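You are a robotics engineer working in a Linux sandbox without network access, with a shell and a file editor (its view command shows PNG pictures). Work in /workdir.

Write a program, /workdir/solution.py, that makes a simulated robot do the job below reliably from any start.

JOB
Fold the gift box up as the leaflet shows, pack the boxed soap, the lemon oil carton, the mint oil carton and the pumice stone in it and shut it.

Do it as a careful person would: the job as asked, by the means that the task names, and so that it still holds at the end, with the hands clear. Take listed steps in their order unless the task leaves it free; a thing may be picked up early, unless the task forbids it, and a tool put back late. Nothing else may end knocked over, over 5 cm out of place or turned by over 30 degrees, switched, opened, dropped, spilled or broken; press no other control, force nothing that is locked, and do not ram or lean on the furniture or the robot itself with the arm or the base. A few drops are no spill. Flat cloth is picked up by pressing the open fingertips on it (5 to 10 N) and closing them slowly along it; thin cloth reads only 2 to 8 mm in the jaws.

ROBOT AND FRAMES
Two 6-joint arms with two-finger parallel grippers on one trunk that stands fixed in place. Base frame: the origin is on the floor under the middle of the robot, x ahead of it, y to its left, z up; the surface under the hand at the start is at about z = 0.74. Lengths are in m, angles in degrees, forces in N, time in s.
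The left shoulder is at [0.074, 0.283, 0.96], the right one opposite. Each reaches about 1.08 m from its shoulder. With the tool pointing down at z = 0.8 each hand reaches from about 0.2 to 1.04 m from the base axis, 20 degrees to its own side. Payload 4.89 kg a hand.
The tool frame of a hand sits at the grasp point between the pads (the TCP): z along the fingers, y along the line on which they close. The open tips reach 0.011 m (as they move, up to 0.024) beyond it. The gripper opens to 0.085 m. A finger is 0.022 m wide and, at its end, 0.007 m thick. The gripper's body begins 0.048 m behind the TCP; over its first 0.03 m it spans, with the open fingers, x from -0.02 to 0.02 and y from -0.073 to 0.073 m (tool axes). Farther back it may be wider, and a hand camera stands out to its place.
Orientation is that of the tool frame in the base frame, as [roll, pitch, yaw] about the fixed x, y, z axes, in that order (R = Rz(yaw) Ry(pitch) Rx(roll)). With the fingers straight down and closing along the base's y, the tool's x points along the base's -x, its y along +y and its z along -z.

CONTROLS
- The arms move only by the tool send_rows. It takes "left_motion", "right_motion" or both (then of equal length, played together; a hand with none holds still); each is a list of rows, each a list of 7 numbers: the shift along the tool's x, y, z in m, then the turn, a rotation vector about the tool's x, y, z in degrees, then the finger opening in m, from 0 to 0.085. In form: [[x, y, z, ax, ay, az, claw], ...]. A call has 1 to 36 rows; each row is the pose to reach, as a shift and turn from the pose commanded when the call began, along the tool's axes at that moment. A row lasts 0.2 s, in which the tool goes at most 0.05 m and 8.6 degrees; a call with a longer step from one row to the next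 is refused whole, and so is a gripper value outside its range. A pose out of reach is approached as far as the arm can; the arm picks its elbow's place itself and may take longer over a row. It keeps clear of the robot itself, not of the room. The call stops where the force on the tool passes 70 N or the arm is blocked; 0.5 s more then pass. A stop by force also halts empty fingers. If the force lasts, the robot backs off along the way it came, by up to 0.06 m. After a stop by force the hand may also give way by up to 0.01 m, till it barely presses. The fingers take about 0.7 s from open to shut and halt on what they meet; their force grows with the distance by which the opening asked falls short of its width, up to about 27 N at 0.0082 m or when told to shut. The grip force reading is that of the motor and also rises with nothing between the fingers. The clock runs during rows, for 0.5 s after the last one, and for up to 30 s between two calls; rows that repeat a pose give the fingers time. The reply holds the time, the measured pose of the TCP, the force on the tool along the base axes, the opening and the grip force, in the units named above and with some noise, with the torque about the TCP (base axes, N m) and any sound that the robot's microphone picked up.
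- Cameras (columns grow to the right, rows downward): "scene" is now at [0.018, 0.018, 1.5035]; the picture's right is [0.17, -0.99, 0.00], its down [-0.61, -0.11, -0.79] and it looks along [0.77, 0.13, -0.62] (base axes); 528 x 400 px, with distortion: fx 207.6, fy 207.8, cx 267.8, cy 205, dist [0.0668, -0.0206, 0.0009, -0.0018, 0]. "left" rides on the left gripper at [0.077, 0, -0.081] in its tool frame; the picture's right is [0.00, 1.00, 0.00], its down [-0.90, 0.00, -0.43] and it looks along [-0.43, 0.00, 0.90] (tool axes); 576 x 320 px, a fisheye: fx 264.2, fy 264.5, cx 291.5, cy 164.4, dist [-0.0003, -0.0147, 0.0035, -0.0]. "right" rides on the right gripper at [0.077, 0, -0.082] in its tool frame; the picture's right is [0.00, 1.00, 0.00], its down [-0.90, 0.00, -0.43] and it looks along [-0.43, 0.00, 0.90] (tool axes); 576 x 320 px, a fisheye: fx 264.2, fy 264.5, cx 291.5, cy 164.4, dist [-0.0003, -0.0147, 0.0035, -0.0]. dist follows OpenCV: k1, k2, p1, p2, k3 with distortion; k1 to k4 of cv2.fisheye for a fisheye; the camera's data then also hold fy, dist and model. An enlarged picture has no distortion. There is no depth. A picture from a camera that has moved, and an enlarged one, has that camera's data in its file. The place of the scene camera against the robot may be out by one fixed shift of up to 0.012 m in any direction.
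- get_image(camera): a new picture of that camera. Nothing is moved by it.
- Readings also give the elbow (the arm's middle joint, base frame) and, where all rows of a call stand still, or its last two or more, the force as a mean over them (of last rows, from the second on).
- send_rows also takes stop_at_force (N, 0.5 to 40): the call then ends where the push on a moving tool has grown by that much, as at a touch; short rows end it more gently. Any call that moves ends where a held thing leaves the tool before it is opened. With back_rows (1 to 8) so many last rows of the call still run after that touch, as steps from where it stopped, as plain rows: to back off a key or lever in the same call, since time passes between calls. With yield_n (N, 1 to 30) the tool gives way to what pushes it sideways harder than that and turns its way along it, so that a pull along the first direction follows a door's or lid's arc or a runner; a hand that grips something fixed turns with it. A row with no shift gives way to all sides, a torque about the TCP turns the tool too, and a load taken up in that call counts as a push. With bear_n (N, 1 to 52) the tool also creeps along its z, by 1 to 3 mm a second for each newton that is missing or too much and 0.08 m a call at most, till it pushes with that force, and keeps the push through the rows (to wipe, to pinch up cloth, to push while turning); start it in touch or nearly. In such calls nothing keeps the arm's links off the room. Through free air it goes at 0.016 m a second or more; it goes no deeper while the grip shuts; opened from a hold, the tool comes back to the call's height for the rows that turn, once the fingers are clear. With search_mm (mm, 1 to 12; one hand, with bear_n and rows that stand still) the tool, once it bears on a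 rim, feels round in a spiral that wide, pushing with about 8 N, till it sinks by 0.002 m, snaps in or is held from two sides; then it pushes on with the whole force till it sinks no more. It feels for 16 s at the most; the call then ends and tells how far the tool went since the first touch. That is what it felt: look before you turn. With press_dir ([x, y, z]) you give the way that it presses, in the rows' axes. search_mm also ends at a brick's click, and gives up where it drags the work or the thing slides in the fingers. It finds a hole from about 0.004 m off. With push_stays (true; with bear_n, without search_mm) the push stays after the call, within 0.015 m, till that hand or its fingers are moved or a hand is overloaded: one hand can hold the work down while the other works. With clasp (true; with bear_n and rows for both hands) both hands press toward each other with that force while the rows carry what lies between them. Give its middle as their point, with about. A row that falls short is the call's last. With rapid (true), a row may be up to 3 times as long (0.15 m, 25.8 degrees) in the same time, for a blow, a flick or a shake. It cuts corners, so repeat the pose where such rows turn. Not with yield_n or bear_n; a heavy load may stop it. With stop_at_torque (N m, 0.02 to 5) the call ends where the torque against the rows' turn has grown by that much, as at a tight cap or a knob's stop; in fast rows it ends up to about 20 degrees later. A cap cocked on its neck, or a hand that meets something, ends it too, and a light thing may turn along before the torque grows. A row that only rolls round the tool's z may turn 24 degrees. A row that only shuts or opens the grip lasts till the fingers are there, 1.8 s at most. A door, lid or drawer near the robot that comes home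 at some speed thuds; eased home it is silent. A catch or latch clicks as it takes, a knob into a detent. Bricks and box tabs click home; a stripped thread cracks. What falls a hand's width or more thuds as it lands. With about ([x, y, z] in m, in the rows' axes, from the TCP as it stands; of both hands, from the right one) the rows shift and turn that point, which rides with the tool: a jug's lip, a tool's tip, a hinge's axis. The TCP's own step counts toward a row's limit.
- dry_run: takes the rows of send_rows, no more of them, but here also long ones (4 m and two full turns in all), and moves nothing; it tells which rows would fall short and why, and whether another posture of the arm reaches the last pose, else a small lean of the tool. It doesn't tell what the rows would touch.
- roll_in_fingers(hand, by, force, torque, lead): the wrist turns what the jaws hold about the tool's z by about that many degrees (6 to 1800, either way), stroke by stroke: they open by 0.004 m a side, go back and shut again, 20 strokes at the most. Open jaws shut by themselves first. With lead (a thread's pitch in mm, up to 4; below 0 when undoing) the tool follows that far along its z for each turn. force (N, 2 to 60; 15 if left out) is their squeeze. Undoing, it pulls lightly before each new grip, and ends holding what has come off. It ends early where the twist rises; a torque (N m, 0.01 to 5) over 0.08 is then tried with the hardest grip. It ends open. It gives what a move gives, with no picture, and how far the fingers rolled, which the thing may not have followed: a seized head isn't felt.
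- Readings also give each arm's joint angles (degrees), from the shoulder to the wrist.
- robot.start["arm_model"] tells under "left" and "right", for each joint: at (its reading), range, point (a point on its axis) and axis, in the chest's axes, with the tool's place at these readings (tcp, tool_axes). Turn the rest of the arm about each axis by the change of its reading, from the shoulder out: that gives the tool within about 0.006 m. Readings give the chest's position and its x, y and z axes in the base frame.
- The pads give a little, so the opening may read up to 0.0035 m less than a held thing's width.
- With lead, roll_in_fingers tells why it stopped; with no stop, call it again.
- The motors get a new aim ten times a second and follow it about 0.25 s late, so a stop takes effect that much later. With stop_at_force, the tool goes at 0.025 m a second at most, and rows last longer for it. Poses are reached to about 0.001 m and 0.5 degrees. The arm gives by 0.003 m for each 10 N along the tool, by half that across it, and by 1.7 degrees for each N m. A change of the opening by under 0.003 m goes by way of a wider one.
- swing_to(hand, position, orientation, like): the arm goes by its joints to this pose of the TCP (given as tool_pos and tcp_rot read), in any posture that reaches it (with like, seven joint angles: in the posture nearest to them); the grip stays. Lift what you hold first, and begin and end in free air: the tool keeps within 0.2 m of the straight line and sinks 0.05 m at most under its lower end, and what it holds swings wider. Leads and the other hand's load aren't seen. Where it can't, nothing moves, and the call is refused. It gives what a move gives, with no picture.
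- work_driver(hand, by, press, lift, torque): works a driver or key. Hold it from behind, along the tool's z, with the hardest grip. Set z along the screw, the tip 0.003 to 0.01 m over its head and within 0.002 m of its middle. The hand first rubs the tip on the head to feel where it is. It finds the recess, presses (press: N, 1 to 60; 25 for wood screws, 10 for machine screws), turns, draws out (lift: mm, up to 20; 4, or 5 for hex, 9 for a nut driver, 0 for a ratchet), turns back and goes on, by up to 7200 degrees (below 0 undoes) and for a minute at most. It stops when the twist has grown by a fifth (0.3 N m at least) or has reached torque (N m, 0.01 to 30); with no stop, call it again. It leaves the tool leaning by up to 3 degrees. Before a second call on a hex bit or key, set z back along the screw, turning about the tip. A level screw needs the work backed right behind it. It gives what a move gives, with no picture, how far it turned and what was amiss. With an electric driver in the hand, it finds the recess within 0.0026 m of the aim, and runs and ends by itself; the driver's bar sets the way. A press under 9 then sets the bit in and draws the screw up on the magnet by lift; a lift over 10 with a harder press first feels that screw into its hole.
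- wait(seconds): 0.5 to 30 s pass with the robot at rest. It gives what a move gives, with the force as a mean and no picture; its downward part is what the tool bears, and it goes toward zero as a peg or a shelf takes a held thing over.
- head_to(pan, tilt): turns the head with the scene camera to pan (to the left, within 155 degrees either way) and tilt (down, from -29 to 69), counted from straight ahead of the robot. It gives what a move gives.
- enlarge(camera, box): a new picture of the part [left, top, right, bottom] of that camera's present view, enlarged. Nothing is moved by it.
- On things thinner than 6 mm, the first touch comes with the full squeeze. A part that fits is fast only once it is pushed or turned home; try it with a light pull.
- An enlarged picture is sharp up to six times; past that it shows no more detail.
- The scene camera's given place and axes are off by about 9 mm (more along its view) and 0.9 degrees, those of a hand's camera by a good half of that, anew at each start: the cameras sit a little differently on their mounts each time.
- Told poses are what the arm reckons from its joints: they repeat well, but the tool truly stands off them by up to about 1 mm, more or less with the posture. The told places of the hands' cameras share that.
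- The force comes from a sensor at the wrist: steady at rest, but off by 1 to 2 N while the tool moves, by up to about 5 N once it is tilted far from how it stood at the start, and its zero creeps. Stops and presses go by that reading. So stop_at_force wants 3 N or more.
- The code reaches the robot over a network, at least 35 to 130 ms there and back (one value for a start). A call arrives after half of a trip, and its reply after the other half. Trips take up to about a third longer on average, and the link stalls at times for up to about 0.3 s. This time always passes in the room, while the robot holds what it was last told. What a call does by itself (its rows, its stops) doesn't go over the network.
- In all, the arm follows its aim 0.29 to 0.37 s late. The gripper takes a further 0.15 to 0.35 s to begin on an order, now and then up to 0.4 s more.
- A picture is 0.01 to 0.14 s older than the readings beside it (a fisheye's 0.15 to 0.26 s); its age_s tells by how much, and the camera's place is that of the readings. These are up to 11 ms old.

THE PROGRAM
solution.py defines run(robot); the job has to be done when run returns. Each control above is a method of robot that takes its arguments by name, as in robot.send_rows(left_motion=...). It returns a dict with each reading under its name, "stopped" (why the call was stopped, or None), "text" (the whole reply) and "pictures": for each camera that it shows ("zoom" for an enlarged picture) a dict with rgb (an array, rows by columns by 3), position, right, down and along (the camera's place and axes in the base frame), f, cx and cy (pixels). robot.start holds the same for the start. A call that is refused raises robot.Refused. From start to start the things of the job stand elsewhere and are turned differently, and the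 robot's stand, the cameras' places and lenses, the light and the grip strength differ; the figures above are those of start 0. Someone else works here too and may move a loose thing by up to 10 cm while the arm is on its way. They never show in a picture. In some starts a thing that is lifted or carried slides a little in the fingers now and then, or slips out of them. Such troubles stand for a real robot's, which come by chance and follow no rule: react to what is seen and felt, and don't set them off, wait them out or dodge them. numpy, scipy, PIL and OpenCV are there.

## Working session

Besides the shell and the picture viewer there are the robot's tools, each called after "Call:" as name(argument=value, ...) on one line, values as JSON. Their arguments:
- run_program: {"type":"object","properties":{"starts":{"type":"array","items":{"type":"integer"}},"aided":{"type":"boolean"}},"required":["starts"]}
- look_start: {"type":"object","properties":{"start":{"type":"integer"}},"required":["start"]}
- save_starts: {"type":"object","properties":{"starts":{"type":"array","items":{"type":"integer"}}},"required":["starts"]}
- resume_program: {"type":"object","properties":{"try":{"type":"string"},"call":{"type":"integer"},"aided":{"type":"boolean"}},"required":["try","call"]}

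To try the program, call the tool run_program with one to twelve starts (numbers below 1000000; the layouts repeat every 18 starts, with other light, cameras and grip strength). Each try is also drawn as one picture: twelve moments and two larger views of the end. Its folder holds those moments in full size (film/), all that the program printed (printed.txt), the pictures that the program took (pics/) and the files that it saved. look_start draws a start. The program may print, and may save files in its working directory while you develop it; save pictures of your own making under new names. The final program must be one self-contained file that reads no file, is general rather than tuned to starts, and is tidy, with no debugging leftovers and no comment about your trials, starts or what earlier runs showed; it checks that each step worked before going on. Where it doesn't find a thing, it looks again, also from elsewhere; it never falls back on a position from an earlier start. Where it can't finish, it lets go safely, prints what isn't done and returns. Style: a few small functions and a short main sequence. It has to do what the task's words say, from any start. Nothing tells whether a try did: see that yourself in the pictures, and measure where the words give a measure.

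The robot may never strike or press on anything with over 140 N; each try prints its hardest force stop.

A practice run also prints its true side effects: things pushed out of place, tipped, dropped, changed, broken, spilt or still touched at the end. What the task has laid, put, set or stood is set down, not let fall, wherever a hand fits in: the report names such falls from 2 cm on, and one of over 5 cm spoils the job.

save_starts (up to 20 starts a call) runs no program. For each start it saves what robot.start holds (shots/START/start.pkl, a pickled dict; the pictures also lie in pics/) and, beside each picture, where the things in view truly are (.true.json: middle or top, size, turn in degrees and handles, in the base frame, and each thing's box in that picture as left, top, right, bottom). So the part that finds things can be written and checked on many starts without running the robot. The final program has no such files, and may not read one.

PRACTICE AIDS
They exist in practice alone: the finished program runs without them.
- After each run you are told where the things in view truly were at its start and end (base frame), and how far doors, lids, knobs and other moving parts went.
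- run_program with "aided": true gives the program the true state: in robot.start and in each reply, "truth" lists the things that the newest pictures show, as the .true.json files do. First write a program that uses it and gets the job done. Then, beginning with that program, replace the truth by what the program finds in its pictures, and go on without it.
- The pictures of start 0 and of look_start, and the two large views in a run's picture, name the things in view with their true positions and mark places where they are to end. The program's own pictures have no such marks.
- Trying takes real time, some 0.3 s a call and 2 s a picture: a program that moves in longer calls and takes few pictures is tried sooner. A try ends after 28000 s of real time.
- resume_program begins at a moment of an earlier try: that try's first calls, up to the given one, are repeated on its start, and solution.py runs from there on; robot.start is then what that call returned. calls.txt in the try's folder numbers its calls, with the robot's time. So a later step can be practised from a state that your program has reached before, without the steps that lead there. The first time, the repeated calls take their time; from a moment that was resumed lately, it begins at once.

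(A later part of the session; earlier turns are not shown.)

```bash
cd /workdir && cat src/e_actions.py src/f_steps.py
```

```text
# ---------------------------------------------------------------- folding

def pin(job, hand, at, newtons):
    """Presses the box to the table until this hand is moved again."""
    hand.travel(backed(raised(at, 6), 75))
    job.confirm()
    if hand.touch(raised(at, 6), 8, 5):
        raise Trouble("the hand met something on its way down")
    hand.press(-Z, newtons, 1, push_stays=True)


def lift_edge(hand, length):
    """Feels for the table and a flat panel's free edge, and lifts the edge.  Returns where it was."""
    start = corner_at(length + 8, 0, 1, yaw=SKEW)
    hand.travel(raised(start, 75))
    hand.fly([raised(start, 7)])
    level = 1.0 + (hand.where().tip[2] if hand.touch(raised(start, -3), 3) else 0)
    hand.go([raised(start, level)], 5)
    if not hand.touch(corner_at(length - 8, level, 1, yaw=SKEW), 1.5):
        raise Trouble("the edge of a panel was not felt")
    edge = length + 8 + hand.where().tip[0] - start.tip[0]
    hand.go(lift_path(length, edge, level), 20)
    hand.go(carry_path(length, edge, level), 20)
    return edge


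def crease(name, length, top, newtons, seconds, job, hand, _):
    """Bends a panel up to the angle `top`; pressing it there for a while makes the crease keep."""
    hand, shift = hand.within(panel_frame(name)), 0.0
    first = 62 if length < 60 else 44
    if job.shape[name] < 25:
        shift = lift_edge(hand, length) - length
    else:
        first = min(first, job.shape[name] - 10)
        behind = corner_at(length + 15, 12, -1, lean=25)
        hand.travel(raised(behind, 65))
        hand.fly([behind])
    hand.go([push_pose(length, angle, shift) for angle in (*np.arange(first, top, 8), top)], 12)
    if newtons:
        hand.press(np.array([-sin(top), 0, cos(top)]), newtons, seconds)
    leave = [push_pose(length, angle, shift) for angle in (135, 120, 105, 90, 75, 60) if angle <= top]
    hand.fly(leave + [raised(push_pose(length + 12, 55), 45)])


def fold_ear(s, t, job, hand, _):
    approach, push, bend, leave = ear_paths(s, t)
    hand.travel(approach[0])
    hand.fly(approach[1:])
    hand.go(push, 6)
    hand.go(bend, 5)
    job.arms.wait(4)
    hand.fly(leave, 10)


def pinch_walls(hand):
    """Squeezes the inner wall to the front wall, lifting so that its tabs clear the floor."""
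    for y, z in [(-63, 11), (-64.5, 14), (-66, 17), (-67, 20), (-68, 23)] * 3:
        hand.go([pose((0, y, z), down(0))] * 4, 4)
        if hand.arms.width(hand.name) < 11:
            hand.go([pose((0, -68, 7), down(0))] * 4, 4)
            return True
    return False


def roll_in(job, hand, _):
    """Rolls the inner wall over the ears and presses its tabs home."""
    approach, rise, over, lower = roll_paths()
    if job.shape["rim"] > 20:
        approach, rise, over = uncurl_paths()
    hand.travel(approach[0])
    hand.fly(approach[1:])
    hand.go(rise, 8)
    hand.go(over, 4)
    hand.go([at for at in lower for _ in range(2)], 4)
    if not pinch_walls(hand):
        hand.grip(30)
        hand.fly(uncurl_paths()[2][::-1] + uncurl_paths()[1][::-1], 8)
        raise Trouble("the inner wall stuck")
    hand.grip(30)
    over_rim = pose((0, -68, 52), down(0))
    hand.fly([opened(raised(over_rim, 15), 30)] + [raised(over_rim, 15)] * 4 + [over_rim])
    hand.press(-Z, 20, 3)
    hand.fly([raised(over_rim, 50)])


def raise_back(job, hand, _):
    """Swings the back wall up by one of the lid's wings."""
    s = (-1, 1)[hand.way // 2]
    hand.travel(backed(wing_grip(s, 0, 30), 60))
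    hand.fly([wing_grip(s, 0, 30)])
    if hand.grip(0) < 0.8:
        hand.grip(30)
        raise Trouble("the lid's wing was missed")
    hand.go([wing_grip(s, back) for back in range(5, 91, 5)], 20)
    job.arms.wait(4)
    hand.go([wing_grip(s, back) for back in range(85, 54, -5)], 20)
    hand.grip(30)
    hand.fly([backed(wing_grip(s, 55, 30), 60)])


def shut(job, back_hand, front_hand):
    """One hand folds the lid over while the other stops the box and then tucks the flap in."""
    approach, over = lid_paths()
    stop = front_push((0, -74, 38), 35)
    aside = front_push((0, -100, 38), 35)
    front_hand.travel(raised(aside, 55))
    back_hand.travel(approach[0])
    job.confirm()
    front_hand.fly([aside, stop])
    back_hand.fly(approach[1:])
    back_hand.go(over, 8)
    front_hand.fly([aside, pose((0, -120, 125), down(-90, 18))])
    back_hand, front_hand = (hand.within(on_table(0, -7, 0)) for hand in (back_hand, front_hand))
    back_hand.go([lid_straddle(62, 70)], 2)
    front_hand.fly([flap_push(60, 35, 29, 20)])
    front_hand.go([flap_push(*at) for at in ((60, 45, 29), (60, 60, 27), (60, 75, 25), (61, 90, 23), (62, 108, 21))], 3)
    for lid, radius, width in ((66, 21, 67), (71, 21, 64), (76, 20, 61), (80, 16, 61)):
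        job.arms.move({front_hand.name: front_hand.world([flap_push(lid, 108, radius)] * 2),
                       back_hand.name: back_hand.world([lid_straddle(lid + 1, width)] * 2)}, 3)
    back_hand.go([lid_straddle(84, 61)], 3)
    front_hand.fly([pose((0, -100, 70), down(-90, 18))])
    back_hand.go([lid_straddle(lid, 61) for lid in (86, 90)], 3)
    job.arms.wait(2)
    back_hand.fly([pose((0, 80, 120), lid_straddle(90, 61).axes, 70)], 10)


def press_lid(job, hand, _):
    """Presses the lid's front edge down till it is level with the front wall."""
    at = LID_PRESSES[hand.way // 2]
    hand.travel(raised(at, 60))
    hand.touch(raised(at, 1), 5, 6)
    hand.press(-Z, 10, 4)
    hand.fly([raised(at, 60)], 10)


# ---------------------------------------------------------------- packing

def grips(name):
    """The ways to hold one of the goods, in its frame: across it or by its ends, upright or leaning."""
    length, width, height = GOODS[name].size
    return [pose((0, 0, height - 13), down(yaw + spin, lean, yaw), across)
            for yaw, across in ((0, width), (180, width), (90, length), (270, length))
            for lean in (0, 15, 30) for spin in (0, 180)]


def slot_frames(name):
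    return [Frame((*GOODS[name].slot, CARD), turn(Z, yaw)) for yaw in (0, 180)]


def picks(job, name, hand):
    """The grips in which a hand can take one of the goods, each with its margin."""
    others = cKDTree(np.vstack([job.room.tall, job.box(card_points(job.shape)), job.goods_points(but=name)]))
    paths = carried(job.goods[name], stack([stack([at, raised(at, 70)]) for at in grips(name)]))
    margins = job.room.freedom(hand, paths, others)[0]
    return [(margin, at) for margin, at in zip(margins, grips(name)) if margin > 0]


def plan_carry(job, name, hand):
    """The grip, its opening on the way down and the way round in the slot that leave most to spare."""
    options = []
    for (spare, grip), slot in itertools.product(picks(job, name, hand), slot_frames(name)):
        path = stack([job.box(slot(raised(grip, height))) for height in (0, 70)])
        margin = min(spare, job.room.freedom(hand, stack([path]))[0][0])
        if margin > 0:
            crosswise = grip.width == GOODS[name].size[1]
            ajar = opened(grip, min(85, grip.width + np.clip(8 + 1.5 * spare, 10, 26)))
            options.append((min(margin, 20) + 20 * crosswise - 10 * grip.axes[2, 2], grip, ajar, slot))
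    if not options:
        raise Trouble(f"the {name} cannot be reached")
    return max(options, key=lambda option: option[0])[1:]


def take(job, name, arm):
    """Grips one of the goods, looking at it again from close by.  Returns the grip and the slot."""
    for _ in range(4):
        grip, ajar, slot = plan_carry(job, name, arm)
        expected = job.goods[name]
        job.arms.travel(arm, expected(raised(ajar, 70)))
        seen = job.find_good(name, job.eyes.view(arm), 150)
        if not seen:
            job.stand_back(arm)
            job.search_goods([name])
        if effort(place_of(expected), place_of(job.goods[name])) < 0.3:
            break
    else:
        raise Trouble(f"the {name} is not where it was seen")
    hand = Hand(job.arms, arm, job.goods[name])
    if not seen:
        hand.travel(raised(ajar, 70))
    hand.fly([raised(ajar, 65), raised(ajar, 36)])
    if hand.touch(ajar, 6, 6):
        raise Trouble(f"the fingers met something beside the {name}")
    if abs(hand.grip(grip.width - 12) - grip.width) > 6:
        hand.grip(ajar.width)
        raise Trouble(f"the {name} was not gripped squarely")
    return grip, slot


def set_down(hand, holding):
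    """Lowers what is held till it stands.  Lets go and tells so only if that is at the expected height."""
    hand.fly([raised(holding, 60)], carrying=True)
    hand.touch(raised(holding, -6), 6, 5)
    standing = hand.where().tip[2] < holding.tip[2] + 12
    if standing:
        hand.grip(hand.arms.width(hand.name) + 8)
    hand.fly([raised(hand.where(), 80)], 12)
    return standing


def pack(name, job, hand, _):
    """Carries one of the goods to its slot and sets it down by touch; failing that, puts it back."""
    grip, slot = take(job, name, hand.name)
    hand = Hand(job.arms, hand.name, job.goods[name])
    holding = hand.local(job.arms.told[hand.name])
    try:
        hand.fly([raised(holding, 60)], 15, carrying=True)
        hand.frame = job.box(slot)
        hand.travel(raised(holding, 66), carrying=True)
        job.confirm()
        if job.arms.width(hand.name) < grip.width - 6:
            raise Trouble(f"the {name} slipped out of the fingers")
        if not set_down(hand, holding):
            raise Trouble(f"the {name} does not go down into its place")
        job.goods[name] = hand.frame
    except Trouble:
        job.arms.wait(1)
        if job.arms.holds(hand.name):
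            hand.frame = job.goods[name]
            hand.travel(raised(holding, 66))
            set_down(hand, holding)
        raise


# ---------------------------------------------------------------- sliding the box

def handles(shape):
    """Poses that pinch a side wall, or, while both lie flat, press on one with open fingers."""
    standing = [s for side, s in SIDES.items() if shape[f"{side} side"] > 60]
    if not standing:
        return [pose((112 * s, 0, CARD + 11 * sin(lean)), down(toward + spin, lean, toward), 82)
                for lean in (0, 15, 30) for s in SIDES.values() for toward in (0, 180) for spin in (0, 180)]
    poses = [pose((92.5 * s, 0, 33 - lean / 8), down(toward + spin, lean, toward), 0)
             for lean in (0, 15, 30, 45) for s in standing for toward in (90, 270) for spin in (0, 180)]
    clear = gaps(posture("left", stack(poses)).balls[:, 4:14], cKDTree(card_points(shape))).min(1) > 2
    return list(itertools.compress(poses, clear))


def plan_slide(job, goal):
    """The hand and the handle that take the box farthest toward the goal, and its frames on the way."""
    now, ways = place_of(job.box), handles(job.shape)
    change = difference(now, goal)
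    if ways[0].width:
        change /= max(1, np.hypot(*change[:2]) / 120, abs(change[2]) / 45)
    for part in (1, 0.7, 0.45, 0.25):
        count = int(part * max(np.hypot(*change[:2]) / 10, abs(change[2]) / 3)) + 2
        frames = [on_table(*now + share * change) for share in np.linspace(0, part, count)]
        paths = stack([stack([frame(at) for frame in frames]) for at in ways])
        supported = job.room.depth(paths.tip).min(1) > (50 if ways[0].width else -20)
        margin, hand, way = max((margin * supported[way], hand, -way) for hand in HANDS
                                for way, margin in enumerate(job.room.freedom(hand, paths)[0].clip(0)))
        if margin > 4:
            return hand, ways[-way], frames
    raise Trouble("no hand can slide the box there")


def slide(job, goal):
    name, handle, frames = plan_slide(job, goal)
    hand = Hand(job.arms, name, job.box)
    if handle.width:
        pin(job, hand, handle, 10)
        path = [frame(hand.where()) for frame in frames]
        job.arms.press(name, -Z, 10, path, 5)
    else:
        hand.travel(backed(opened(handle, 24), 65))
        job.confirm()
        hand.fly([opened(handle, 24)], 12)
        hand.grip(0)
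        job.arms.move({name: [frame(handle) for frame in frames]}, 12)
        hand.grip(24)
    job.box = frames[-1]
    job.stand_back(name)


# ---------------------------------------------------------------- the steps of the job

FLOOR_SPOTS = [(x, y, CARD) for x in (0, -35, 35) for y in (0, 32, -25)]
LID_SPOTS = [(x, y, CARD) for x, y in ((0, 180), (-30, 180), (30, 180), (0, 205), (0, 155))]
FLOOR_SUPPORT = np.array([(x, y, 0) for x in (-80, 80) for y in (-66, 66)], float)
LID_SUPPORT = np.vstack([FLOOR_SUPPORT, [(-80, 235, 0), (80, 235, 0)]])


def stands(name, least, job):
    return job.shape[name] >= least


def is_locked(job):
    return job.arms.heard.count("click") >= 2


def is_shut(least, job):
    """Whether the lid is down, with neither the flap nor a wing left outside."""
    tucked = all(view.excess(job.box, job.shape) < 600 for view in job.views)
    return tucked and job.shape["back"] + job.shape["lid"] > least


def is_packed(name, job):
    """Whether one of the goods has been set down in its slot and shows inside the box's walls."""
    if np.linalg.norm(job.box.inverse()(job.goods[name].origin)[:2] - GOODS[name].slot) > 15:
        return False
    for view in job.views:
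        rgb, clear, points = view.plan_view(job.box.origin + Z * (CARD + GOODS[name].size[2]), 130, 1.5)
        inside = (abs(job.box.inverse()(points)[..., :2]) < [84, 60]).all(-1)
        if np.sum(is_good(rgb, name) & clear & inside) > 150:
            return True
    return False


def list_steps(job):
    """The steps, in the leaflet's order."""
    steps, shape = [], dict(FLAT)

    def add(name, action, check, result, leads, spots=None, passing=(), support=FLOOR_SUPPORT, helpers=None,
            hands=HANDS):
        if spots:
            helpers = holds(spots, [shape, {**shape, **dict(passing)}, {**shape, **result}])
        shape.update(result)
        steps.append(Step(name, action, check, result, stack(leads), helpers, support, hands))

    def add_crease(name, length, top, push, rest, least, spots=FLOOR_SPOTS, support=FLOOR_SUPPORT):
        start = corner_at(length + 8, 0, 1, yaw=SKEW)
        keys = [raised(start, 75), start, push_pose(length, 60), push_pose(length, top)]
        add(f"fold the {name}", partial(crease, name, length, top, *push), partial(stands, name, least), {name: rest},
            both_ways([panel_frame(name)(at) for at in keys]), spots, {name: top}, support)

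    for side in HANDS:
        add_crease(f"{side} side", 43.3, 143, (11, 13), 86, 78)
    for (s, side), (t, end) in itertools.product(((1, "right"), (-1, "left")), ((-1, "front"), (1, "back"))):
        approach, push, bend, _ = ear_paths(s, t)
        name = f"{side} {end} ear"
        add(f"fold the {name}", partial(fold_ear, s, t), partial(stands, name, 65), {name: 86},
            both_ways([*approach, push[-1], bend[3], bend[-1]]), FLOOR_SPOTS, {name: 150})
    add_crease("front", 92, 92, (0, 0), 45, 30)
    approach, rise, over, lower = roll_paths()
    add("roll the inner wall in", roll_in, is_locked,
        {"front": 89, "rim": 86, "inner": 93, "left side": 89, "right side": 89},
        both_ways([approach[0], rise[-1], over[-1], lower[2], lower[-1]]), FLOOR_SPOTS, {"front": 90, "rim": 80})
    for side in HANDS:
        add_crease(f"{side} wing", 35, 140, (8, 5), 84, 72, LID_SPOTS, LID_SUPPORT)
    add_crease("flap", 34.5, 105, (0, 0), 50, 35, LID_SPOTS, LID_SUPPORT)
    swings = [[backed(wing_grip(s, 0, 30), 60)] + [wing_grip(s, back) for back in (0, 30, 60, 90)] for s in (-1, 1)]
    add("raise the back wall", raise_back, partial(stands, "back", 28), {"back": 39},
        both_ways(swings[0]) + both_ways(swings[1]), FLOOR_SPOTS, {"back": 90})
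    for name in GOODS:
        hand = nearer(job.goods[name].origin)
        leads = [stack([slot(raised(grip, height)) for height in (0, 70)])
                 for grip in [at for _, at in picks(job, name, hand)] or grips(name) for slot in slot_frames(name)]
        add(f"pack the {name}", partial(pack, name), partial(is_packed, name), {}, leads, hands=[hand])
    approach, over = lid_paths()
    closed = {"back": 88, "lid": 92, "flap": 86}
    add("shut the box", shut, partial(is_shut, 166), closed,
        both_ways([*approach, over[2], over[5], lid_straddle(90, 61)]),
        helpers=stack(both_ways([front_push((0, -74, 38), 35), flap_push(60, 35, 29, 20), flap_push(80, 108, 16)])))
    add("press the lid home", press_lid, partial(is_shut, 176.5), closed,
        [way for at in LID_PRESSES for way in both_ways([raised(at, 60), at])])
    return steps
```

```bash
cd /workdir && cat src/h_main.py; cat dev/opt.py dev/trace.py
```

```text
# ---------------------------------------------------------------- the job

TRIES = 5


class Job:
    """The arms, the cameras and all that is known of the room, the box and the goods."""

    def __init__(self, robot):
        self.robot, self.arms = robot, Arms(robot)
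        self.eyes = Eyes(robot, self.arms)
        self.room = self.box = None
        self.shape, self.goods, self.views = dict(FLAT), {}, []

    def survey(self):
        """Finds the blank, the table and the goods, turning the head to other sides if need be."""
        pan, tilt = self.robot.start["head pan, tilt"]
        for attempt, swing in enumerate((0, 0, -25, 25, -55, 55)):
            if attempt:
                self.robot.head_to(pan=pan + swing, tilt=(tilt + 42) / 2)
            ahead = np.array([distance * heading(pan + swing + side)
                              for distance in range(600, 1101, 50) for side in range(-27, 28, 3)])
            for hand in HANDS:
                tips = [distance * heading(-side * SIDES[hand]) + 290 * Z
                        for distance in (680, 760, 840, 920) for side in (55, 65, 75, 85)]
                self.unblock(hand, [rolled_to(hand, tip, -Z, 0, 85) for tip in tips], ahead)
            try:
                return self.take_stock()
            except Trouble as trouble:
                print(f"survey: {trouble}")
        raise Trouble("the things of the job were not found")

    def take_stock(self):
        """Looks at the blank from several sides, which also tells how the cameras sit."""
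        eyes = self.eyes
        wide = eyes.overview()
        self.box = search_box(wide, FLAT)
        if not self.box:
            raise Trouble("the blank is not in sight")
        wide = eyes.balanced(wide, self.box)
        self.room, board = search_room(wide, self.box)
        views = [eyes.close_up(self.box(card_points(FLAT)))]
        goods_view = eyes.close_up(board + 150 * np.array([X, -X, Y, -Y]))
        views.append(eyes.balanced(self.view_from_above(self.box((0, 40, 0))), self.box))
        self.stand_back(other(views[-1].camera))
        views += [eyes.balanced(eyes.view(hand), self.box) for hand in HANDS]
        self.box, fitting = eyes.calibrate(views, self.box)
        if fitting < 0.85:
            raise Trouble("the views of the blank disagree")
        eyes.wide = eyes.renewed(wide)
        self.room, board = search_room(eyes.wide, self.box)
        self.goods = {name: Frame(board) for name in GOODS}
        self.search_goods([name for name in GOODS if not self.find_good(name, eyes.renewed(goods_view), 190)])

    def goods_points(self, but=None):
        return np.vstack([np.empty((0, 3))] + [frame(block_points(GOODS[name].size))
                                               for name, frame in self.goods.items() if name != but])

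    def note_things(self):
        card = self.box(card_points(self.shape))
        self.arms.things = cKDTree(np.vstack([self.room.obstacles.data, card, self.goods_points()]))

    def unblock(self, hand, poses, points):
        """Takes a hand to the first of the poses in which its arm hides least of the points."""
        slack, roll, balls = posture(hand, stack(poses))
        cramped = (slack < 15) | (abs(roll) > 170) | (gaps(balls, self.arms.things).min(1) < 10)
        hidden = hidden_share(balls, self.eyes.head, points)
        for index in np.argsort(cramped + hidden + 0.003 * np.arange(len(poses)))[:4]:
            with suppress(Trouble):
                return self.arms.travel(hand, poses[index])

    def stand_back(self, *hands):
        """Takes hands to where they hide nothing and their cameras see the box."""
        self.note_things()
        points = np.vstack([self.box(card_points(self.shape)), self.goods_points()[::4]])
        for hand in hands:
            offsets = [distance * heading(bearing(self.box.origin) - side * SIDES[hand])
                       for distance in (320, 400, 480) for side in (112, 127, 97, 142, 82)]
            self.unblock(hand, [pose(self.box.origin + offset + 270 * Z, down(bearing(offset), 18), 85)
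                                for offset in offsets], points)

    def view_from_above(self, point):
        """A picture from the nearer hand, held over a point for that moment."""
        hand = nearer(point)
        inward = bearing(point) + 100 * SIDES[hand]
        self.note_things()
        self.arms.travel(hand, pose(point + 215 * Z + 50 * heading(inward), down(inward), 85))
        view = self.eyes.view(hand)
        self.stand_back(hand)
        return view

    def let_go(self):
        for hand in filter(self.arms.holds, HANDS):
            Hand(self.arms, hand, self.box).grip(min(85, self.arms.width(hand) + 20))
        self.stand_back(*HANDS)

    def look(self, before=None):
        """With the hands clear, finds the box and how far its creases have come from the angles `before`."""
        before = before or {}
        shapes = [{**self.shape, **{name: angle + part * (self.shape[name] - angle) for name, angle in before.items()}}
                  for part in ((1, 0.5, 0) if before else (1,))]
        outline = np.vstack([card_points(shape) for shape in shapes])
        hand_views = [self.eyes.view(hand) for hand in HANDS]
        for attempt in range(4):
            self.views = [self.eyes.close_up(self.box(outline)), *hand_views]
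            fits = [fit_box(self.views, self.box, shape) for shape in shapes]
            scores = [sum(view.mismatch(box, shape) for view in self.views) + 150 * index
                      for index, (box, shape, _) in enumerate(fits)]
            box, shape, fitting = fits[np.argmin(scores)]
            if fitting > 0.72:
                self.box = box
                self.shape.update({name: ear_angle(self.views, box, shape, name) if "ear" in name else shape[name]
                                   for name in before})
                return self.note_things()
            self.box = search_box(self.eyes.overview(), shapes[attempt % len(shapes)], self.box.origin, 450) or self.box
        raise Trouble("the box is not to be made out")

    def confirm(self):
        """With a hand over the box, makes sure that it still stands where it did, as far as that shows."""
        for camera in ("scene", *sorted(HANDS, key=lambda hand: -self.arms.told[hand].tip[2])):
            view = self.eyes.view(camera) if camera in HANDS else self.eyes.close_up(self.box(card_points(self.shape)))
            if view.area(view.silhouette(self.box, self.shape), self.box) > 18000:
                box, _, fitting = fit_box([view], self.box, self.shape)
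                if fitting < 0.6 or np.hypot(*(box.origin - self.box.origin)[:2]) > 6:
                    raise Trouble("the box is no longer where it stood")
                return

    def find_good(self, name, view, half):
        """Looks for one of the goods round its last known place, on the board or off it."""
        last = self.goods[name]
        score, frame = search_good(view, name, last.origin, half, range(0, 180, 10))
        if score < (0.5 if GOODS[name].bulge else 0.3):
            return False
        level = BOARD if self.room.ground.query(frame.origin[:2])[0] < 9 else 0
        _, frame = search_good(view, name, frame.origin * [1, 1, 0] + Z * level, 90,
                               place_of(frame)[2] + np.arange(-12, 13, 2))
        yaw = place_of(last)[2]
        self.goods[name] = Frame(frame.origin, turn(Z, yaw + wrap(place_of(frame)[2] - yaw, 180)))
        self.note_things()
        return True

    def search_goods(self, names):
        """Looks farther afield for goods, with each camera in turn and then from above."""
        for name in names:
            last = self.goods[name].origin
            around = last + np.array([X, -X, Y, -Y])[:, None] * [[180], [380]]
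            views = [partial(self.eyes.close_up, around[:, 0]), partial(self.eyes.close_up, around[:, 1]),
                     *(partial(self.eyes.view, hand) for hand in HANDS),
                     *(partial(self.view_from_above, point) for point in (self.box.origin, last))]
            if not any(self.find_good(name, view(), 500) for view in views):
                raise Trouble(f"the {name} is not in sight")

    def make_room(self, steps):
        """Slides the box, where need be, to a place at which the next steps can be done."""
        if self.room.margins(steps[:1], place_of(self.box), 6):
            return
        outline = card_points(self.shape)
        goal, margins = self.room.work_place(steps, outline, place_of(self.box))
        for _ in range(6):
            slide(self, self.room.slide_toward(outline, place_of(self.box), goal))
            self.look()
            if len(self.room.margins(steps, place_of(self.box), min(15, min(margins) - 4))) >= len(margins):
                return
            if effort(place_of(self.box), goal) < 0.1:
                return

    def attempt(self, step):
        choice = self.room.choose(step, self.box)
        if choice.margin <= 0:
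            raise Trouble("it is out of reach")
        lead = Hand(self.arms, choice.hand, self.box, choice.lead)
        helper = Hand(self.arms, other(choice.hand), self.box)
        if step.helpers is not None and step.helpers.tip.shape[1] == 1:
            pin(self, helper, pick(step.helpers, (choice.helper, 0)), 22)
        else:
            helper.flip = choice.helper == 1
        step.action(self, lead, helper)
        self.shape.update(step.result)
        self.stand_back(lead.name, *[helper.name] * (step.helpers is not None))

    def do_next(self, steps):
        """Does the first of the steps, and again until it is seen to have worked."""
        step = steps[0]
        for _ in range(TRIES):
            before = {name: self.shape[name] for name in step.result}
            try:
                self.make_room(steps)
                self.attempt(step)
            except Trouble as trouble:
                print(f"{step.name}: {trouble}")
                self.let_go()
                self.shape.update(step.result)
            self.look(before)
            if step.check(self):
                return
        raise Trouble(f"could not {step.name}")


def run(robot):
    job, steps = Job(robot), []
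    try:
        job.survey()
        steps = list_steps(job)
        while steps:
            job.do_next(steps)
            steps.pop(0)
        print("The box is folded, packed and shut.")
    except (Trouble, robot.Refused) as trouble:
        print(f"Stopped: {trouble}.  Not done:", ", ".join(step.name for step in steps) or "everything")
        if steps:
            with suppress(Trouble, robot.Refused):
                job.let_go()
LIMIT=2600
MAXFAIL=4
BOXLOG=1

def _trace():
    import pickle, time, traceback, os
    G=globals(); T={}; fresh={}; N=[G.get('N0',0)]; t0=time.time(); J=G['JOBS']=[]; LIMIT=G.get('LIMIT',1900); MAXFAIL=G.get('MAXFAIL',3); fails=[0]
    TN={'front':'front wall','rim':'wall top','inner':'inner wall','back':'back wall','lid':'lid','flap':'lid flap'}
    for s in HANDS: TN.update({f'{s} side':f'{s} side',f'{s} front ear':f'{s} front ear',f'{s} back ear':f'{s} back ear',f'{s} wing':f'{s} lid wing'})
    ab=lambda n:''.join(w[0] for w in n.split()) if ' ' in n else n[:3]
    tp=lambda t:np.array([t['centre'][0]*1000,t['centre'][1]*1000,t['yaw']])
    log=open('log.txt','w'); f=lambda a:' '.join('%.1f'%x for x in a)
    def P(*a): print(*a,file=log,flush=True)
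    G['P']=P
    def say(*a): P('!!',*a); print(*a) if 'Stopped' in str(a) or 'The box is' in str(a) else 0
    class Proxy:
        def __init__(s,r): s.r,s.start,s.Refused=r,r.start,r.Refused
        def __getattr__(s,k):
            def call(**a):
                if time.time()-t0>LIMIT: P('TIME LIMIT'); raise SystemExit
                r=getattr(s.r,k)(**a); N[0]+=1
                for t in r.get('truth',[]): T[t['name']]=fresh[t['name']]=t
                if 'reach' in r.get('text',''): P('TEXT',r['text'][:500].replace('\n',' | '))
                if k=='send_rows':
                    h=[h for h in HANDS if h+'_motion' in a]
                    if J and J[0].box:
                        A=J[0].arms; old=A.reply; A.reply=r; B=J[0].box
                        P(f"     #{N[0]} {r['t']:.0f}s n{len(a[h[0]+'_motion'])}",*[f"{x[0]} {f(B.inverse()(A.measured(x).tip))} w{A.width(x):.1f} F {f(A.force(x)@B.axes)}" for x in h],(r['stopped'] or '')[:110],r.get('heard') or '',
                          ' '.join(f"{ab(n)}={t['now']:.0f}" for n in J[1:] and J[1].result or () for t in r.get('truth',[]) if t['name']=='gift box '+TN[n]),*['box '+f(B.inverse()(np.array(t['centre'])*1000-Z*741)) for t in r.get('truth',[]) if t['name']=='gift box' and G.get('BOXLOG')]); A.reply=old
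                return r
            return call
    def wrap_(cls,name,after=None,before=None):
        o=getattr(cls,name)
        def w(self,*a,**k):
            if before: before(self,*a)
            r=o(self,*a,**k)
            if after: after(self,r,*a)
            return r
        setattr(cls,name,w)
    def err(box): return f(difference(tp(T['gift box']),place_of(box))) if 'gift box' in T else ''
    def dump(tag,job,views,**k):
        pickle.dump(dict(views=[(v.camera,v.lens,v.arms) for v in views],errors=job.eyes.errors,gains=job.eyes.gains,box=place_of(job.box),shape=dict(job.shape),truth=dict(T),**k),open(f'{N[0]:03d}_{tag}.pkl','wb'))
    def state(job):
        return dict(errors=job.eyes.errors,gains=job.eyes.gains,box=place_of(job.box),shape=dict(job.shape),wide=(job.eyes.wide.lens,job.eyes.wide.arms),room=(job.room.normal[:2],job.room.offset,np.array(job.room.obstacles.data)),goods={n:(g.origin,g.axes) for n,g in job.goods.items()},widths={h:job.arms.told[h].width for h in HANDS})
    def looked(job,r,*a):
        P(f"  look #{N[0]} at",f(place_of(job.box)),'err',err(job.box),'fit %.2f'%fit_box(job.views,job.box,job.shape)[2],' '.join(f"{ab(n)}={x:.0f}/{fresh.get('gift box '+TN[n],{}).get('now',np.nan):.0f}" for n,x in job.shape.items() if abs(x)>2))
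        dump('look',job,job.views,before=a[0] if a else None); fresh.clear()
    wrap_(Job,'look',looked)
    wrap_(Job,'confirm',lambda job,r:P('  confirmed err',err(job.box)))
    sg=search_good; SC=[]
    def sg_(*a): r=sg(*a); SC.append(r[0]); return r
    G['search_good']=sg_
    def good(job,r,name,view,half):
        d=difference(tp(T[name]),place_of(job.goods[name])) if name in T else np.zeros(3); d[2]=wrap(d[2],180)
        P('  good',name,view.camera,r,np.round(SC,2),'err',f(d),'z',job.goods[name].origin[2]); SC.clear(); dump('good',job,[view],name=name,at=job.goods[name].origin)
    wrap_(Job,'find_good',good)
    def cal(e,r,views,box): P('  calibrated err',err(r[0]),'fit %.2f'%r[1],{k:f(v) for k,v in e.errors.items()}); dump('cal',J[0],views+[e.wide])
    wrap_(Eyes,'calibrate',cal)
    wrap_(Job,'survey',before=lambda job:J.append(job),after=lambda job,r:P('  room',round(bearing(job.room.normal)),round(job.room.offset),len(job.room.obstacles.data)))
    def att(job,step):
        c=job.room.choose(step,job.box); h=''; J[1:]=[step]
        if c.helper is not None:
            z=-step.helpers.axes[c.helper,0][:,2]; h=f'{f(step.helpers.tip[c.helper,0,:2])} to {bearing(z):.0f} lean {np.degrees(np.arccos(z[2])):.0f}'
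        P(f'== #{N[0]} real {time.time()-t0:.0f} cpu {time.process_time():.0f}',step.name,'%.0f'%c.margin,c.hand,c.lead,h)
        pickle.dump(dict(state(job),step=step.name),open(f'{N[0]:03d}_state.pkl','wb'))
        if G.get('STOP_AT') and step.name.startswith(G['STOP_AT']): raise SystemExit
        fails[0]+=J[2:3]==[] and last[0]==step.name; last[0]=step.name
        if fails[0]>MAXFAIL: P('TOO MANY FAILS'); raise SystemExit
    last=[None]; wrap_(Job,'attempt',before=att)
    wrap_(Room,'work_place',lambda room,r,*a:P(f'  goal cpu {time.process_time():.0f}',f(r[0]),np.round(r[1])))
    ps=plan_slide
    def plan(job,goal):
        r=ps(job,goal); P('  slide',r[0],f(r[1].tip),'toward',f(goal),'to',f(place_of(r[2][-1]))); return r
    G['plan_slide']=plan
    real_print=print
    def pr(*a,**k):
        if k: return real_print(*a,**k)
        P('!!',*a); real_print(str(' '.join(map(str,a)))[:110])
    G['print']=pr
    r0=run
    def run_(robot):
        try: r0(Proxy(robot))
        except SystemExit: pass
        except Exception: P(traceback.format_exc()); real_print(traceback.format_exc()[-400:])
        real_print('last:',last[0],'real %.0f'%(time.time()-t0))
    G['run']=run_
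_trace()
```

```bash
cd /workdir; cat src/g_vision.py
```

```text
# ---------------------------------------------------------------- seeing

CARD_COLOUR = np.array([63.0, 122.0, 115.0])
ROOM_COLOUR = np.array([126.0, 123.0, 110.0])
GRAIN = 1.5
OUTLINES = {name: beads([(x, y, 0) for x, y in panel.outline], 9) for name, panel in PANELS.items()}


def disc(radius):
    return cv2.getStructuringElement(cv2.MORPH_ELLIPSE, (2 * radius + 1,) * 2)


def morph(mask, operation, radius):
    return cv2.morphologyEx(mask.astype(np.uint8), operation, disc(radius)) > 0


def sample(image, pixels):
    return ndimage.map_coordinates(image, pixels[:, ::-1].T, order=1, mode="nearest")


def blobs(mask):
    """The connected parts of a mask, the largest first."""
    count, labels, stats, _ = cv2.connectedComponentsWithStats(mask.astype(np.uint8))
    return [labels == label for label in 1 + np.argsort(-stats[1:, cv2.CC_STAT_AREA])[:12]]


def shares(rgb):
    """Red, green and blue as parts of a pixel's brightness."""
    return np.moveaxis((rgb + 3) / (rgb + 3).sum(-1, keepdims=True), -1, 0)


def is_card(rgb):
    red, green, blue = shares(rgb)
    return (red < 0.275) & (blue - green < 0.06) & (green - blue < 0.10)


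def is_wood(rgb):
    red, green, blue = shares(rgb)
    return (abs(red - blue - 0.185) < 0.06) & (abs(green - 0.34) < 0.016) & (rgb[..., 0] > 50)


def hidden_share(balls, eye, points):
    """For each of an arm's postures, the share of the points that it hides from the eye."""
    along = (balls - eye) @ unit(points - eye).T
    across = np.sum((balls - eye) ** 2, -1)[..., None] - along ** 2
    return (across < (BALL_RADII[:, None] + 20) ** 2).any(1).mean(1)


def mount(values):
    """A small shift and turn of a camera."""
    return Frame(values[:3], turn(values[3:], 1))


class View:
    """A picture with its camera's place, balanced in colour, and the parts of it that the arms hide."""

    def __init__(self, camera, picture, error, gain, arms):
        self.camera, self.lens, self.arms = camera, picture, arms
        axes = np.column_stack([picture[axis] for axis in ("right", "down", "along")])
        self.told = Frame(1000 * np.array(picture["position"]) - Z * TABLE, Rotation.from_matrix(axes).as_matrix())
        self.place = self.told(mount(error))
        self.rgb = cv2.GaussianBlur(np.float32(picture["rgb"] * gain), (0, 0), 0.7)
        self.clear = self.unhidden()
        self.card = morph(is_card(self.rgb) & self.clear, cv2.MORPH_CLOSE, 2)

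    def project(self, points):
        x, y, z = np.moveaxis(self.place.inverse()(points), -1, 0)
        lens, off_axis = self.lens, np.hypot(x, y) + 1e-9
        if lens.get("model") == "fisheye":
            angle = np.arctan2(off_axis, z)
            scale = angle * np.polyval([*lens["dist"][::-1], 1], np.minimum(angle, 1.5) ** 2) / off_axis
            x, y = x * scale, y * scale
        else:
            x, y = x / np.maximum(z, 1), y / np.maximum(z, 1)
            if "dist" in lens:
                k1, k2, p1, p2, k3 = lens["dist"]
                square = np.minimum(x * x + y * y, 3)
                scale = np.polyval([k3, k2, k1, 1], square) + 2 * p1 * y + 2 * p2 * x
                x, y = x * scale + p2 * square, y * scale + p1 * square
        return np.stack([lens["cx"] + lens["f"] * x, lens["cy"] + lens.get("fy", lens["f"]) * y], axis=-1)

    def fill(self, polygons):
        """A mask of polygons in space."""
        mask = np.zeros(self.rgb.shape[:2], np.uint8)
        for polygon in polygons:
            cv2.fillPoly(mask, [np.int32(np.clip(self.project(polygon), -5000, 5000) * 8)], 1, shift=3)
        return mask > 0

    def unhidden(self):
        def ring(centre, radius):
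            first = unit(np.cross(centre - self.place.origin, self.place.axes[:, 0]))
            second = unit(np.cross(centre - self.place.origin, first))
            return [centre + radius * (first * cos(angle) + second * sin(angle)) for angle in range(0, 360, 20)]
        rings = []
        for hand, balls in self.arms.items():
            radii = BALL_RADII[:4] + 3 if hand == self.camera else BALL_RADII + 14
            rings += [ring(centre, radius) for centre, radius in zip(balls, radii)
                      if self.place.inverse()(centre)[2] > radius]
        clear = ~self.fill(rings) & morph(ndimage.binary_fill_holes(self.lens["rgb"].max(-1) > 6), cv2.MORPH_ERODE, 3)
        return cv2.erode(np.uint8(clear), disc(2), borderValue=0) > 0

    def plan_view(self, centre, half, step):
        """The picture laid on the level plane through `centre`: its colours, clear parts and points."""
        offsets = np.arange(-half, half, step)
        points = centre + np.stack([*np.meshgrid(offsets, offsets), np.zeros((len(offsets),) * 2)], axis=-1)
        pixels = np.float32(self.project(points))
        return (cv2.remap(self.rgb, pixels, None, cv2.INTER_LINEAR),
                cv2.remap(np.uint8(self.clear), pixels, None, cv2.INTER_NEAREST) > 0, points)

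    def faces(self, box, shape):
        """For each panel, the outline of the face that is turned to the camera, on the flat blank."""
        frames, eye = fold(shape), box.inverse()(self.place.origin)
        return {name: outline + Z * CARD * (frames[name].inverse()(eye)[2] > 0) for name, outline in OUTLINES.items()}

    def silhouette(self, box, shape):
        frames = fold(shape)
        mask = self.fill(box(frames[name](face)) for name, face in self.faces(box, shape).items())
        return morph(mask, cv2.MORPH_CLOSE, 2)

    def grain(self, box):
        """The size of a pixel at the box."""
        return np.linalg.norm(box.origin - self.place.origin) / self.lens["f"]

    def area(self, mask, box):
        """The size of the clear part of a mask, in square mm at the box."""
        return np.sum(mask & self.clear) * self.grain(box) ** 2

    def mismatch(self, box, shape):
        """The area by which the box so placed and folded differs from the picture."""
        return self.area(self.silhouette(box, shape) != self.card, box)

    def excess(self, box, shape):
        """The area of card that shows close round the box so placed and folded."""
        beyond = cv2.distanceTransform(np.uint8(~self.silhouette(box, shape)), cv2.DIST_L2, 5) * self.grain(box)
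        return self.area(self.card & (beyond > 4) & (beyond < 24), box)

    def contour(self, box, shape):
        """For each panel, those points of its outline that bound the box in the clear part of the picture."""
        frames, edge = fold(shape), ~morph(self.silhouette(box, shape), cv2.MORPH_ERODE, 2) & self.clear
        return {name: face[sample(np.float32(edge), self.project(box(frames[name](face)))) > 0.5]
                for name, face in self.faces(box, shape).items()}

    @cached_property
    def field(self):
        """The distance to the card's edge in pixels, at twice the picture's size; negative on the card."""
        rgb = cv2.resize(self.rgb, None, fx=2, fy=2)
        redness, card = rgb @ np.float32([2, -1, -1]), morph(is_card(rgb), cv2.MORPH_CLOSE, 4)
        halfway = (cv2.erode(redness, disc(6)) + cv2.dilate(redness, disc(6))) / 2
        card = morph(card, cv2.MORPH_ERODE, 2) | morph(card, cv2.MORPH_DILATE, 3) & (redness < halfway)
        card = np.uint8(morph(card, cv2.MORPH_CLOSE, 4))
        outside, inside = (cv2.distanceTransform(mask, cv2.DIST_L2, 5) for mask in (1 - card, card))
        return cv2.GaussianBlur(outside - inside, (0, 0), 1.5) / 2

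    @cached_property
    def edges(self):
        """From 0 to 1, how much each pixel looks like a cut edge: a thin streak on the card or its contour."""
        red = np.log(self.rgb[..., 0] + 20)
        thin = cv2.morphologyEx(red, cv2.MORPH_CLOSE, disc(3)) - cv2.morphologyEx(red, cv2.MORPH_OPEN, disc(3))
        field = self.field[::2, ::2]
        edges = np.maximum(np.minimum(thin / 0.25, 1) * (field < 2), abs(field) < 1.5) * self.clear
        return cv2.GaussianBlur(np.float32(edges), (0, 0), 1.5)

    def misses(self, contour, box, frames):
        points = np.vstack([frames[name](points) for name, points in contour.items()])
        return sample(self.field, 2 * self.project(box(points)) + 0.5)


def fit_card(views, model, values, spreads, scales):
    """Adjusts the values, from which `model` makes a box and its shape, till its contour fits the views."""
    def misses(values):
        box, shape = model(values)
        frames = fold(shape)
        return np.concatenate([view.misses(contour, box, frames) for view, contour in zip(views, contours)])

    expected = values = np.array(values, float)
    spreads = np.array(spreads, float)
    for scale in scales:
        contours = [view.contour(*model(values)) for view in views]
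        miss = misses(values)
        slopes = np.array([misses(values + step) - miss for step in 0.05 * np.eye(len(values))]) / 0.05
        weighted = slopes / (1 + (miss / scale) ** 2) ** 2 / (2 * scale ** 2)
        values = values - np.linalg.solve(weighted @ slopes.T + np.diag(spreads ** -2.0),
                                          weighted @ miss + (values - expected) / spreads ** 2)
    return values, np.mean(abs(misses(values)) < 2.5) if len(miss) > 30 else 0.0


def fit_box(views, box, shape, height_doubt=0.001):
    """The box's place and crease angles, and the part of its contour that fits."""
    def model(values):
        return Frame(values[:3], turn(Z, values[3])), {**shape, **dict(zip(bent, values[4:]))}
    bent = [name for name, angle in shape.items() if abs(angle) > 3 or "ear" in name and shape[PANELS[name].parent] > 3]
    values, fitting = fit_card(views, model, [*box.origin, place_of(box)[2], *(shape[name] for name in bent)],
                               [20, 20, height_doubt, 8] + [4] * len(bent), (8, 4, 2, 1, 1))
    return *model(values), fitting


def ear_angle(views, box, shape, name):
    """An ear's angle, told by its cut edges, since its outline mostly lies against other card."""
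    outline, angles = OUTLINES[name] + Z * CARD / 2, np.arange(-12, 112, 3)
    edge = outline[(abs(outline[:, 1]) > 80) & (abs(outline[:, 0]) > 100)]
    scores = [sum(sample(view.edges, view.project(box(fold({**shape, name: angle})[name](edge)))).mean()
                  for view in views) for angle in angles]
    return angles[np.argmax(scores)]


def search_box(view, shape, around=np.zeros(3), half=1400):
    """The rough place of the box anywhere in a part of a view, or None."""
    _, _, points = view.plan_view(around, half, 6)
    pixels = np.float32(view.project(points))
    ahead = view.place.inverse()(points)[..., 2] > 0.6 * np.linalg.norm(points - view.place.origin, axis=-1)

    def laid_flat(mask):
        return (cv2.remap(np.uint8(mask), pixels, None, cv2.INTER_NEAREST) > 0) & ahead

    def centred(blob, yaw):
        middle = points[blob].mean(0)
        drawn = points[laid_flat(view.silhouette(on_table(*middle[:2], yaw), shape))]
        return on_table(*(2 * middle - np.vstack([middle, drawn]).mean(0))[:2], yaw)

    def fitted(box):
        """The camera's distance may be out, so the box may seem to hover; it is then set down along the sight."""
        for _ in range(3):
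            box, _, fitting = fit_box([view], box, shape, 20)
        sight = box.origin - view.place.origin
        return fitting, on_table(*(box.origin - sight * box.origin[2] / sight[2])[:2], place_of(box)[2])

    mismatch = partial(view.mismatch, shape=shape)
    guesses = [min((centred(blob, yaw) for yaw in range(first, first + 60, 10)), key=mismatch)
               for blob in blobs(morph(laid_flat(view.card), cv2.MORPH_OPEN, 3))[:2] for first in range(0, 360, 60)]
    fits = map(fitted, sorted(guesses, key=mismatch)[:6])
    found = [(mismatch(box) * (1.2 - fitting), box) for fitting, box in fits if fitting > 0.75]
    return min(found, key=lambda option: option[0], default=(0, None))[1]


def whole_board(hidden, eye):
    """Points all over the board, corners included, from the points of the table that its top hides."""
    top = (hidden + (eye - hidden) * BOARD / eye[2]) * [1, 1, 0]
    middle, size, yaw = cv2.minAreaRect(np.float32(top[:, :2]))
    grid = itertools.product(*(np.linspace(-1, 1, 28) * (side / 2 + 1) for side in size), [0])
    return on_table(*middle, yaw)(list(grid)) if max(size) < 285 else top


def search_room(view, box):
    """The table's near edge and what stands on it, and the middle of the board with the goods."""
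    rgb, clear, points = view.plan_view(box.origin, 900, 5)
    blank = sample(np.float32(view.silhouette(box, FLAT)), view.project(points.reshape(-1, 3))).reshape(clear.shape) > 0
    wood = blobs(morph(is_wood(rgb) & clear, cv2.MORPH_OPEN, 2) | blank)[0] & ~blank
    corners = cv2.boxPoints(cv2.minAreaRect(np.float32(points[wood][:, :2])))
    normal = max(unit(corners - np.roll(corners, 1, axis=0)), key=lambda side: side @ box.origin[:2])
    # The table's front face shows as a strip before its edge.
    offset = np.percentile(points[wood][:, :2] @ normal, 0.3) + 20
    table = cv2.fillConvexPoly(np.zeros(wood.shape, np.uint8), np.int32((corners - points[0, 0, :2]) / 5), 1)
    covered = morph(table, cv2.MORPH_ERODE, 10) & clear & ~is_wood(rgb) & ~morph(blank, cv2.MORPH_DILATE, 2)
    obstacles, board = [], None
    for blob in blobs(morph(morph(covered, cv2.MORPH_OPEN, 2), cv2.MORPH_CLOSE, 6)):
        if board is None and np.sum(is_good(rgb, "boxed soap")[blob]) > 20:
            board = whole_board(points[ndimage.binary_fill_holes(blob)], view.place.origin)
            obstacles += [board, board + Z * BOARD]
        else:
            rim = points[::2, ::2][(blob & ~morph(blob, cv2.MORPH_ERODE, 2))[::2, ::2]]
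            obstacles += [rim + Z * height for height in range(0, 301, 20)]
    if board is None:
        raise Trouble("the board with the goods is not in sight")
    return Room(normal, offset, np.vstack(obstacles)), board.mean(0) + Z * BOARD


def filled(mask):
    """A mask with each of its parts made convex."""
    closed = np.uint8(morph(mask, cv2.MORPH_CLOSE, 3))
    outlines, _ = cv2.findContours(closed, cv2.RETR_EXTERNAL, cv2.CHAIN_APPROX_SIMPLE)
    hulls = np.zeros(mask.shape, np.uint8)
    for outline in outlines:
        cv2.fillConvexPoly(hulls, cv2.convexHull(outline), 1)
    return hulls > 0


def is_good(rgb, name):
    """The pixels that have the colour of one of the goods, labels included."""
    red, green, blue = shares(rgb)
    lit = rgb.sum(-1) > 110
    yellow = np.where(rgb[..., 0] > 200, 0.135, 0.2)
    colours = {"boxed soap": (red - green > 0.09) & (blue > green - 0.025),
               "lemon oil carton": (green - blue > yellow) & (red > green),
               "mint oil carton": (green - blue > 0.11) & (green - red > 0.13)}
    cartons = {name: filled(colour & lit) for name, colour in colours.items()}
    if name in cartons:
        return cartons[name]
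    grey = (abs(red - blue - 0.05) < 0.065) & (abs(red - green - 0.02) < 0.04) & lit
    return grey & ~morph(np.any(list(cartons.values()), axis=0), cv2.MORPH_DILATE, 3)


def edge_ways(image, faint):
    """Edges as complex numbers: twice their direction, and a size that nears 1 above a `faint` contrast."""
    slopes = np.atleast_3d(cv2.Sobel(image, -1, 1, 0) + 1j * cv2.Sobel(image, -1, 0, 1)) / 8
    return np.sum(slopes ** 2, -1) / (np.sum(abs(slopes) ** 2, -1) + faint ** 2)


def likeness(name, yaw, foot):
    """How a good looks laid on the level of its top, with its sides down to `foot`.  Its top counts twice."""
    offsets = GRAIN * np.arange(-45, 46)
    points, good = np.dstack(np.meshgrid(offsets, offsets)), GOODS[name]
    layers = []
    for part in np.linspace(0, 1, 9):
        beyond = abs((points - part * foot) @ turn(Z, yaw)[:2, :2]) - np.array(good.size[:2]) / 2 + good.rounding
        outside = np.linalg.norm(beyond.clip(0), axis=-1) - good.rounding + good.bulge * (2 * part - 1) ** 2
        layers.append(np.clip(0.5 - outside / GRAIN, 0, 1))
    return layers[0] * (not good.bulge) + np.max(layers, axis=0)


def search_good(view, name, around, half, yaws):
    """The score and the frame of the best match for one of the goods near `around` and at its level."""
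    height, eye = GOODS[name].size[2], view.place.origin - around
    rgb, clear, points = view.plan_view(around + Z * height, half, GRAIN)
    edges, colour = edge_ways(np.log(rgb + 20), 0.05) * clear, np.float32(is_good(rgb, name) & clear)
    found = []
    for yaw in yaws:
        look = likeness(name, yaw, eye[:2] * height / eye[2])
        outline = edge_ways(look, 0.3)
        scores = correlate(edges, outline, "same").real * correlate(colour, look, "same")
        found.append((scores.max() / abs(outline).sum() / look.sum(), yaw, points.reshape(-1, 3)[scores.argmax()]))
    score, yaw, middle = max(found, key=lambda option: option[0])
    return score, Frame(middle - Z * height, turn(Z, yaw))


class Eyes:
    """Takes pictures, and knows how each camera sits on its mount and tints what it sees."""

    def __init__(self, robot, arms):
        self.robot, self.arms = robot, arms
        self.errors = dict.fromkeys(("scene", *HANDS), np.zeros(6))
        self.gains, self.wide = {}, None
        self.head = 1000 * np.array(robot.start["pictures"]["scene"]["position"]) - Z * TABLE

    def view(self, camera, picture=None):
        picture = picture or self.robot.get_image(camera=camera)["pictures"][camera]
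        gain = self.gains.get(camera, ROOM_COLOUR / np.median(picture["rgb"], (0, 1)) if camera == "scene" else 1)
        return View(camera, picture, self.errors[camera], gain, {hand: self.arms.balls(hand) for hand in HANDS})

    def renewed(self, view):
        """The same picture, with what has been learnt of its camera since."""
        return View(view.camera, view.lens, self.errors[view.camera], self.gains.get(view.camera, 1), view.arms)

    def overview(self):
        self.wide = self.view("scene")
        return self.wide

    def close_up(self, points):
        """An enlarged picture from the scene camera that takes these points in."""
        pixels, size = self.wide.project(points), np.array(self.wide.rgb.shape[1::-1])
        half = size * min(0.5, max((np.ptp(pixels, axis=0) + 22) / size) / 2)
        middle = np.clip((pixels.min(0) + pixels.max(0)) / 2, half, size - half)
        reply = self.robot.enlarge(camera="scene", box=[int(edge) for edge in (*middle - half, *middle + half)])
        return self.view("scene", reply["pictures"]["zoom"])

    def balanced(self, view, box):
        """The same picture, with its camera's tint taken out by the known colour of the card."""
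        blank = morph(view.silhouette(box, FLAT), cv2.MORPH_ERODE, 3) & view.clear
        if blank.any() and view.camera not in self.gains:
            self.gains[view.camera] = CARD_COLOUR / np.median(view.lens["rgb"][blank], axis=0)
        return self.renewed(view)

    def calibrate(self, views, box):
        """Fits the flat blank's place and the errors of all mounts to views from several sides."""
        def model(values):
            self.errors = dict(zip(self.errors, values[3:].reshape(-1, 6)))
            for view in views:
                view.place = view.told(mount(self.errors[view.camera]))
            return on_table(*values[:3]), FLAT
        spreads = [60, 60, 5] + [9, 9, 12, 0.9, 0.9, 0.9] + [5, 5, 6, 0.5, 0.5, 0.5] * 2
        values, fitting = fit_card(views, model, [*place_of(box), *np.zeros(18)], spreads,
                                   (30, 20, 12, 8, 4, 2, 1, 1, 1))
        return model(values)[0], fitting
```

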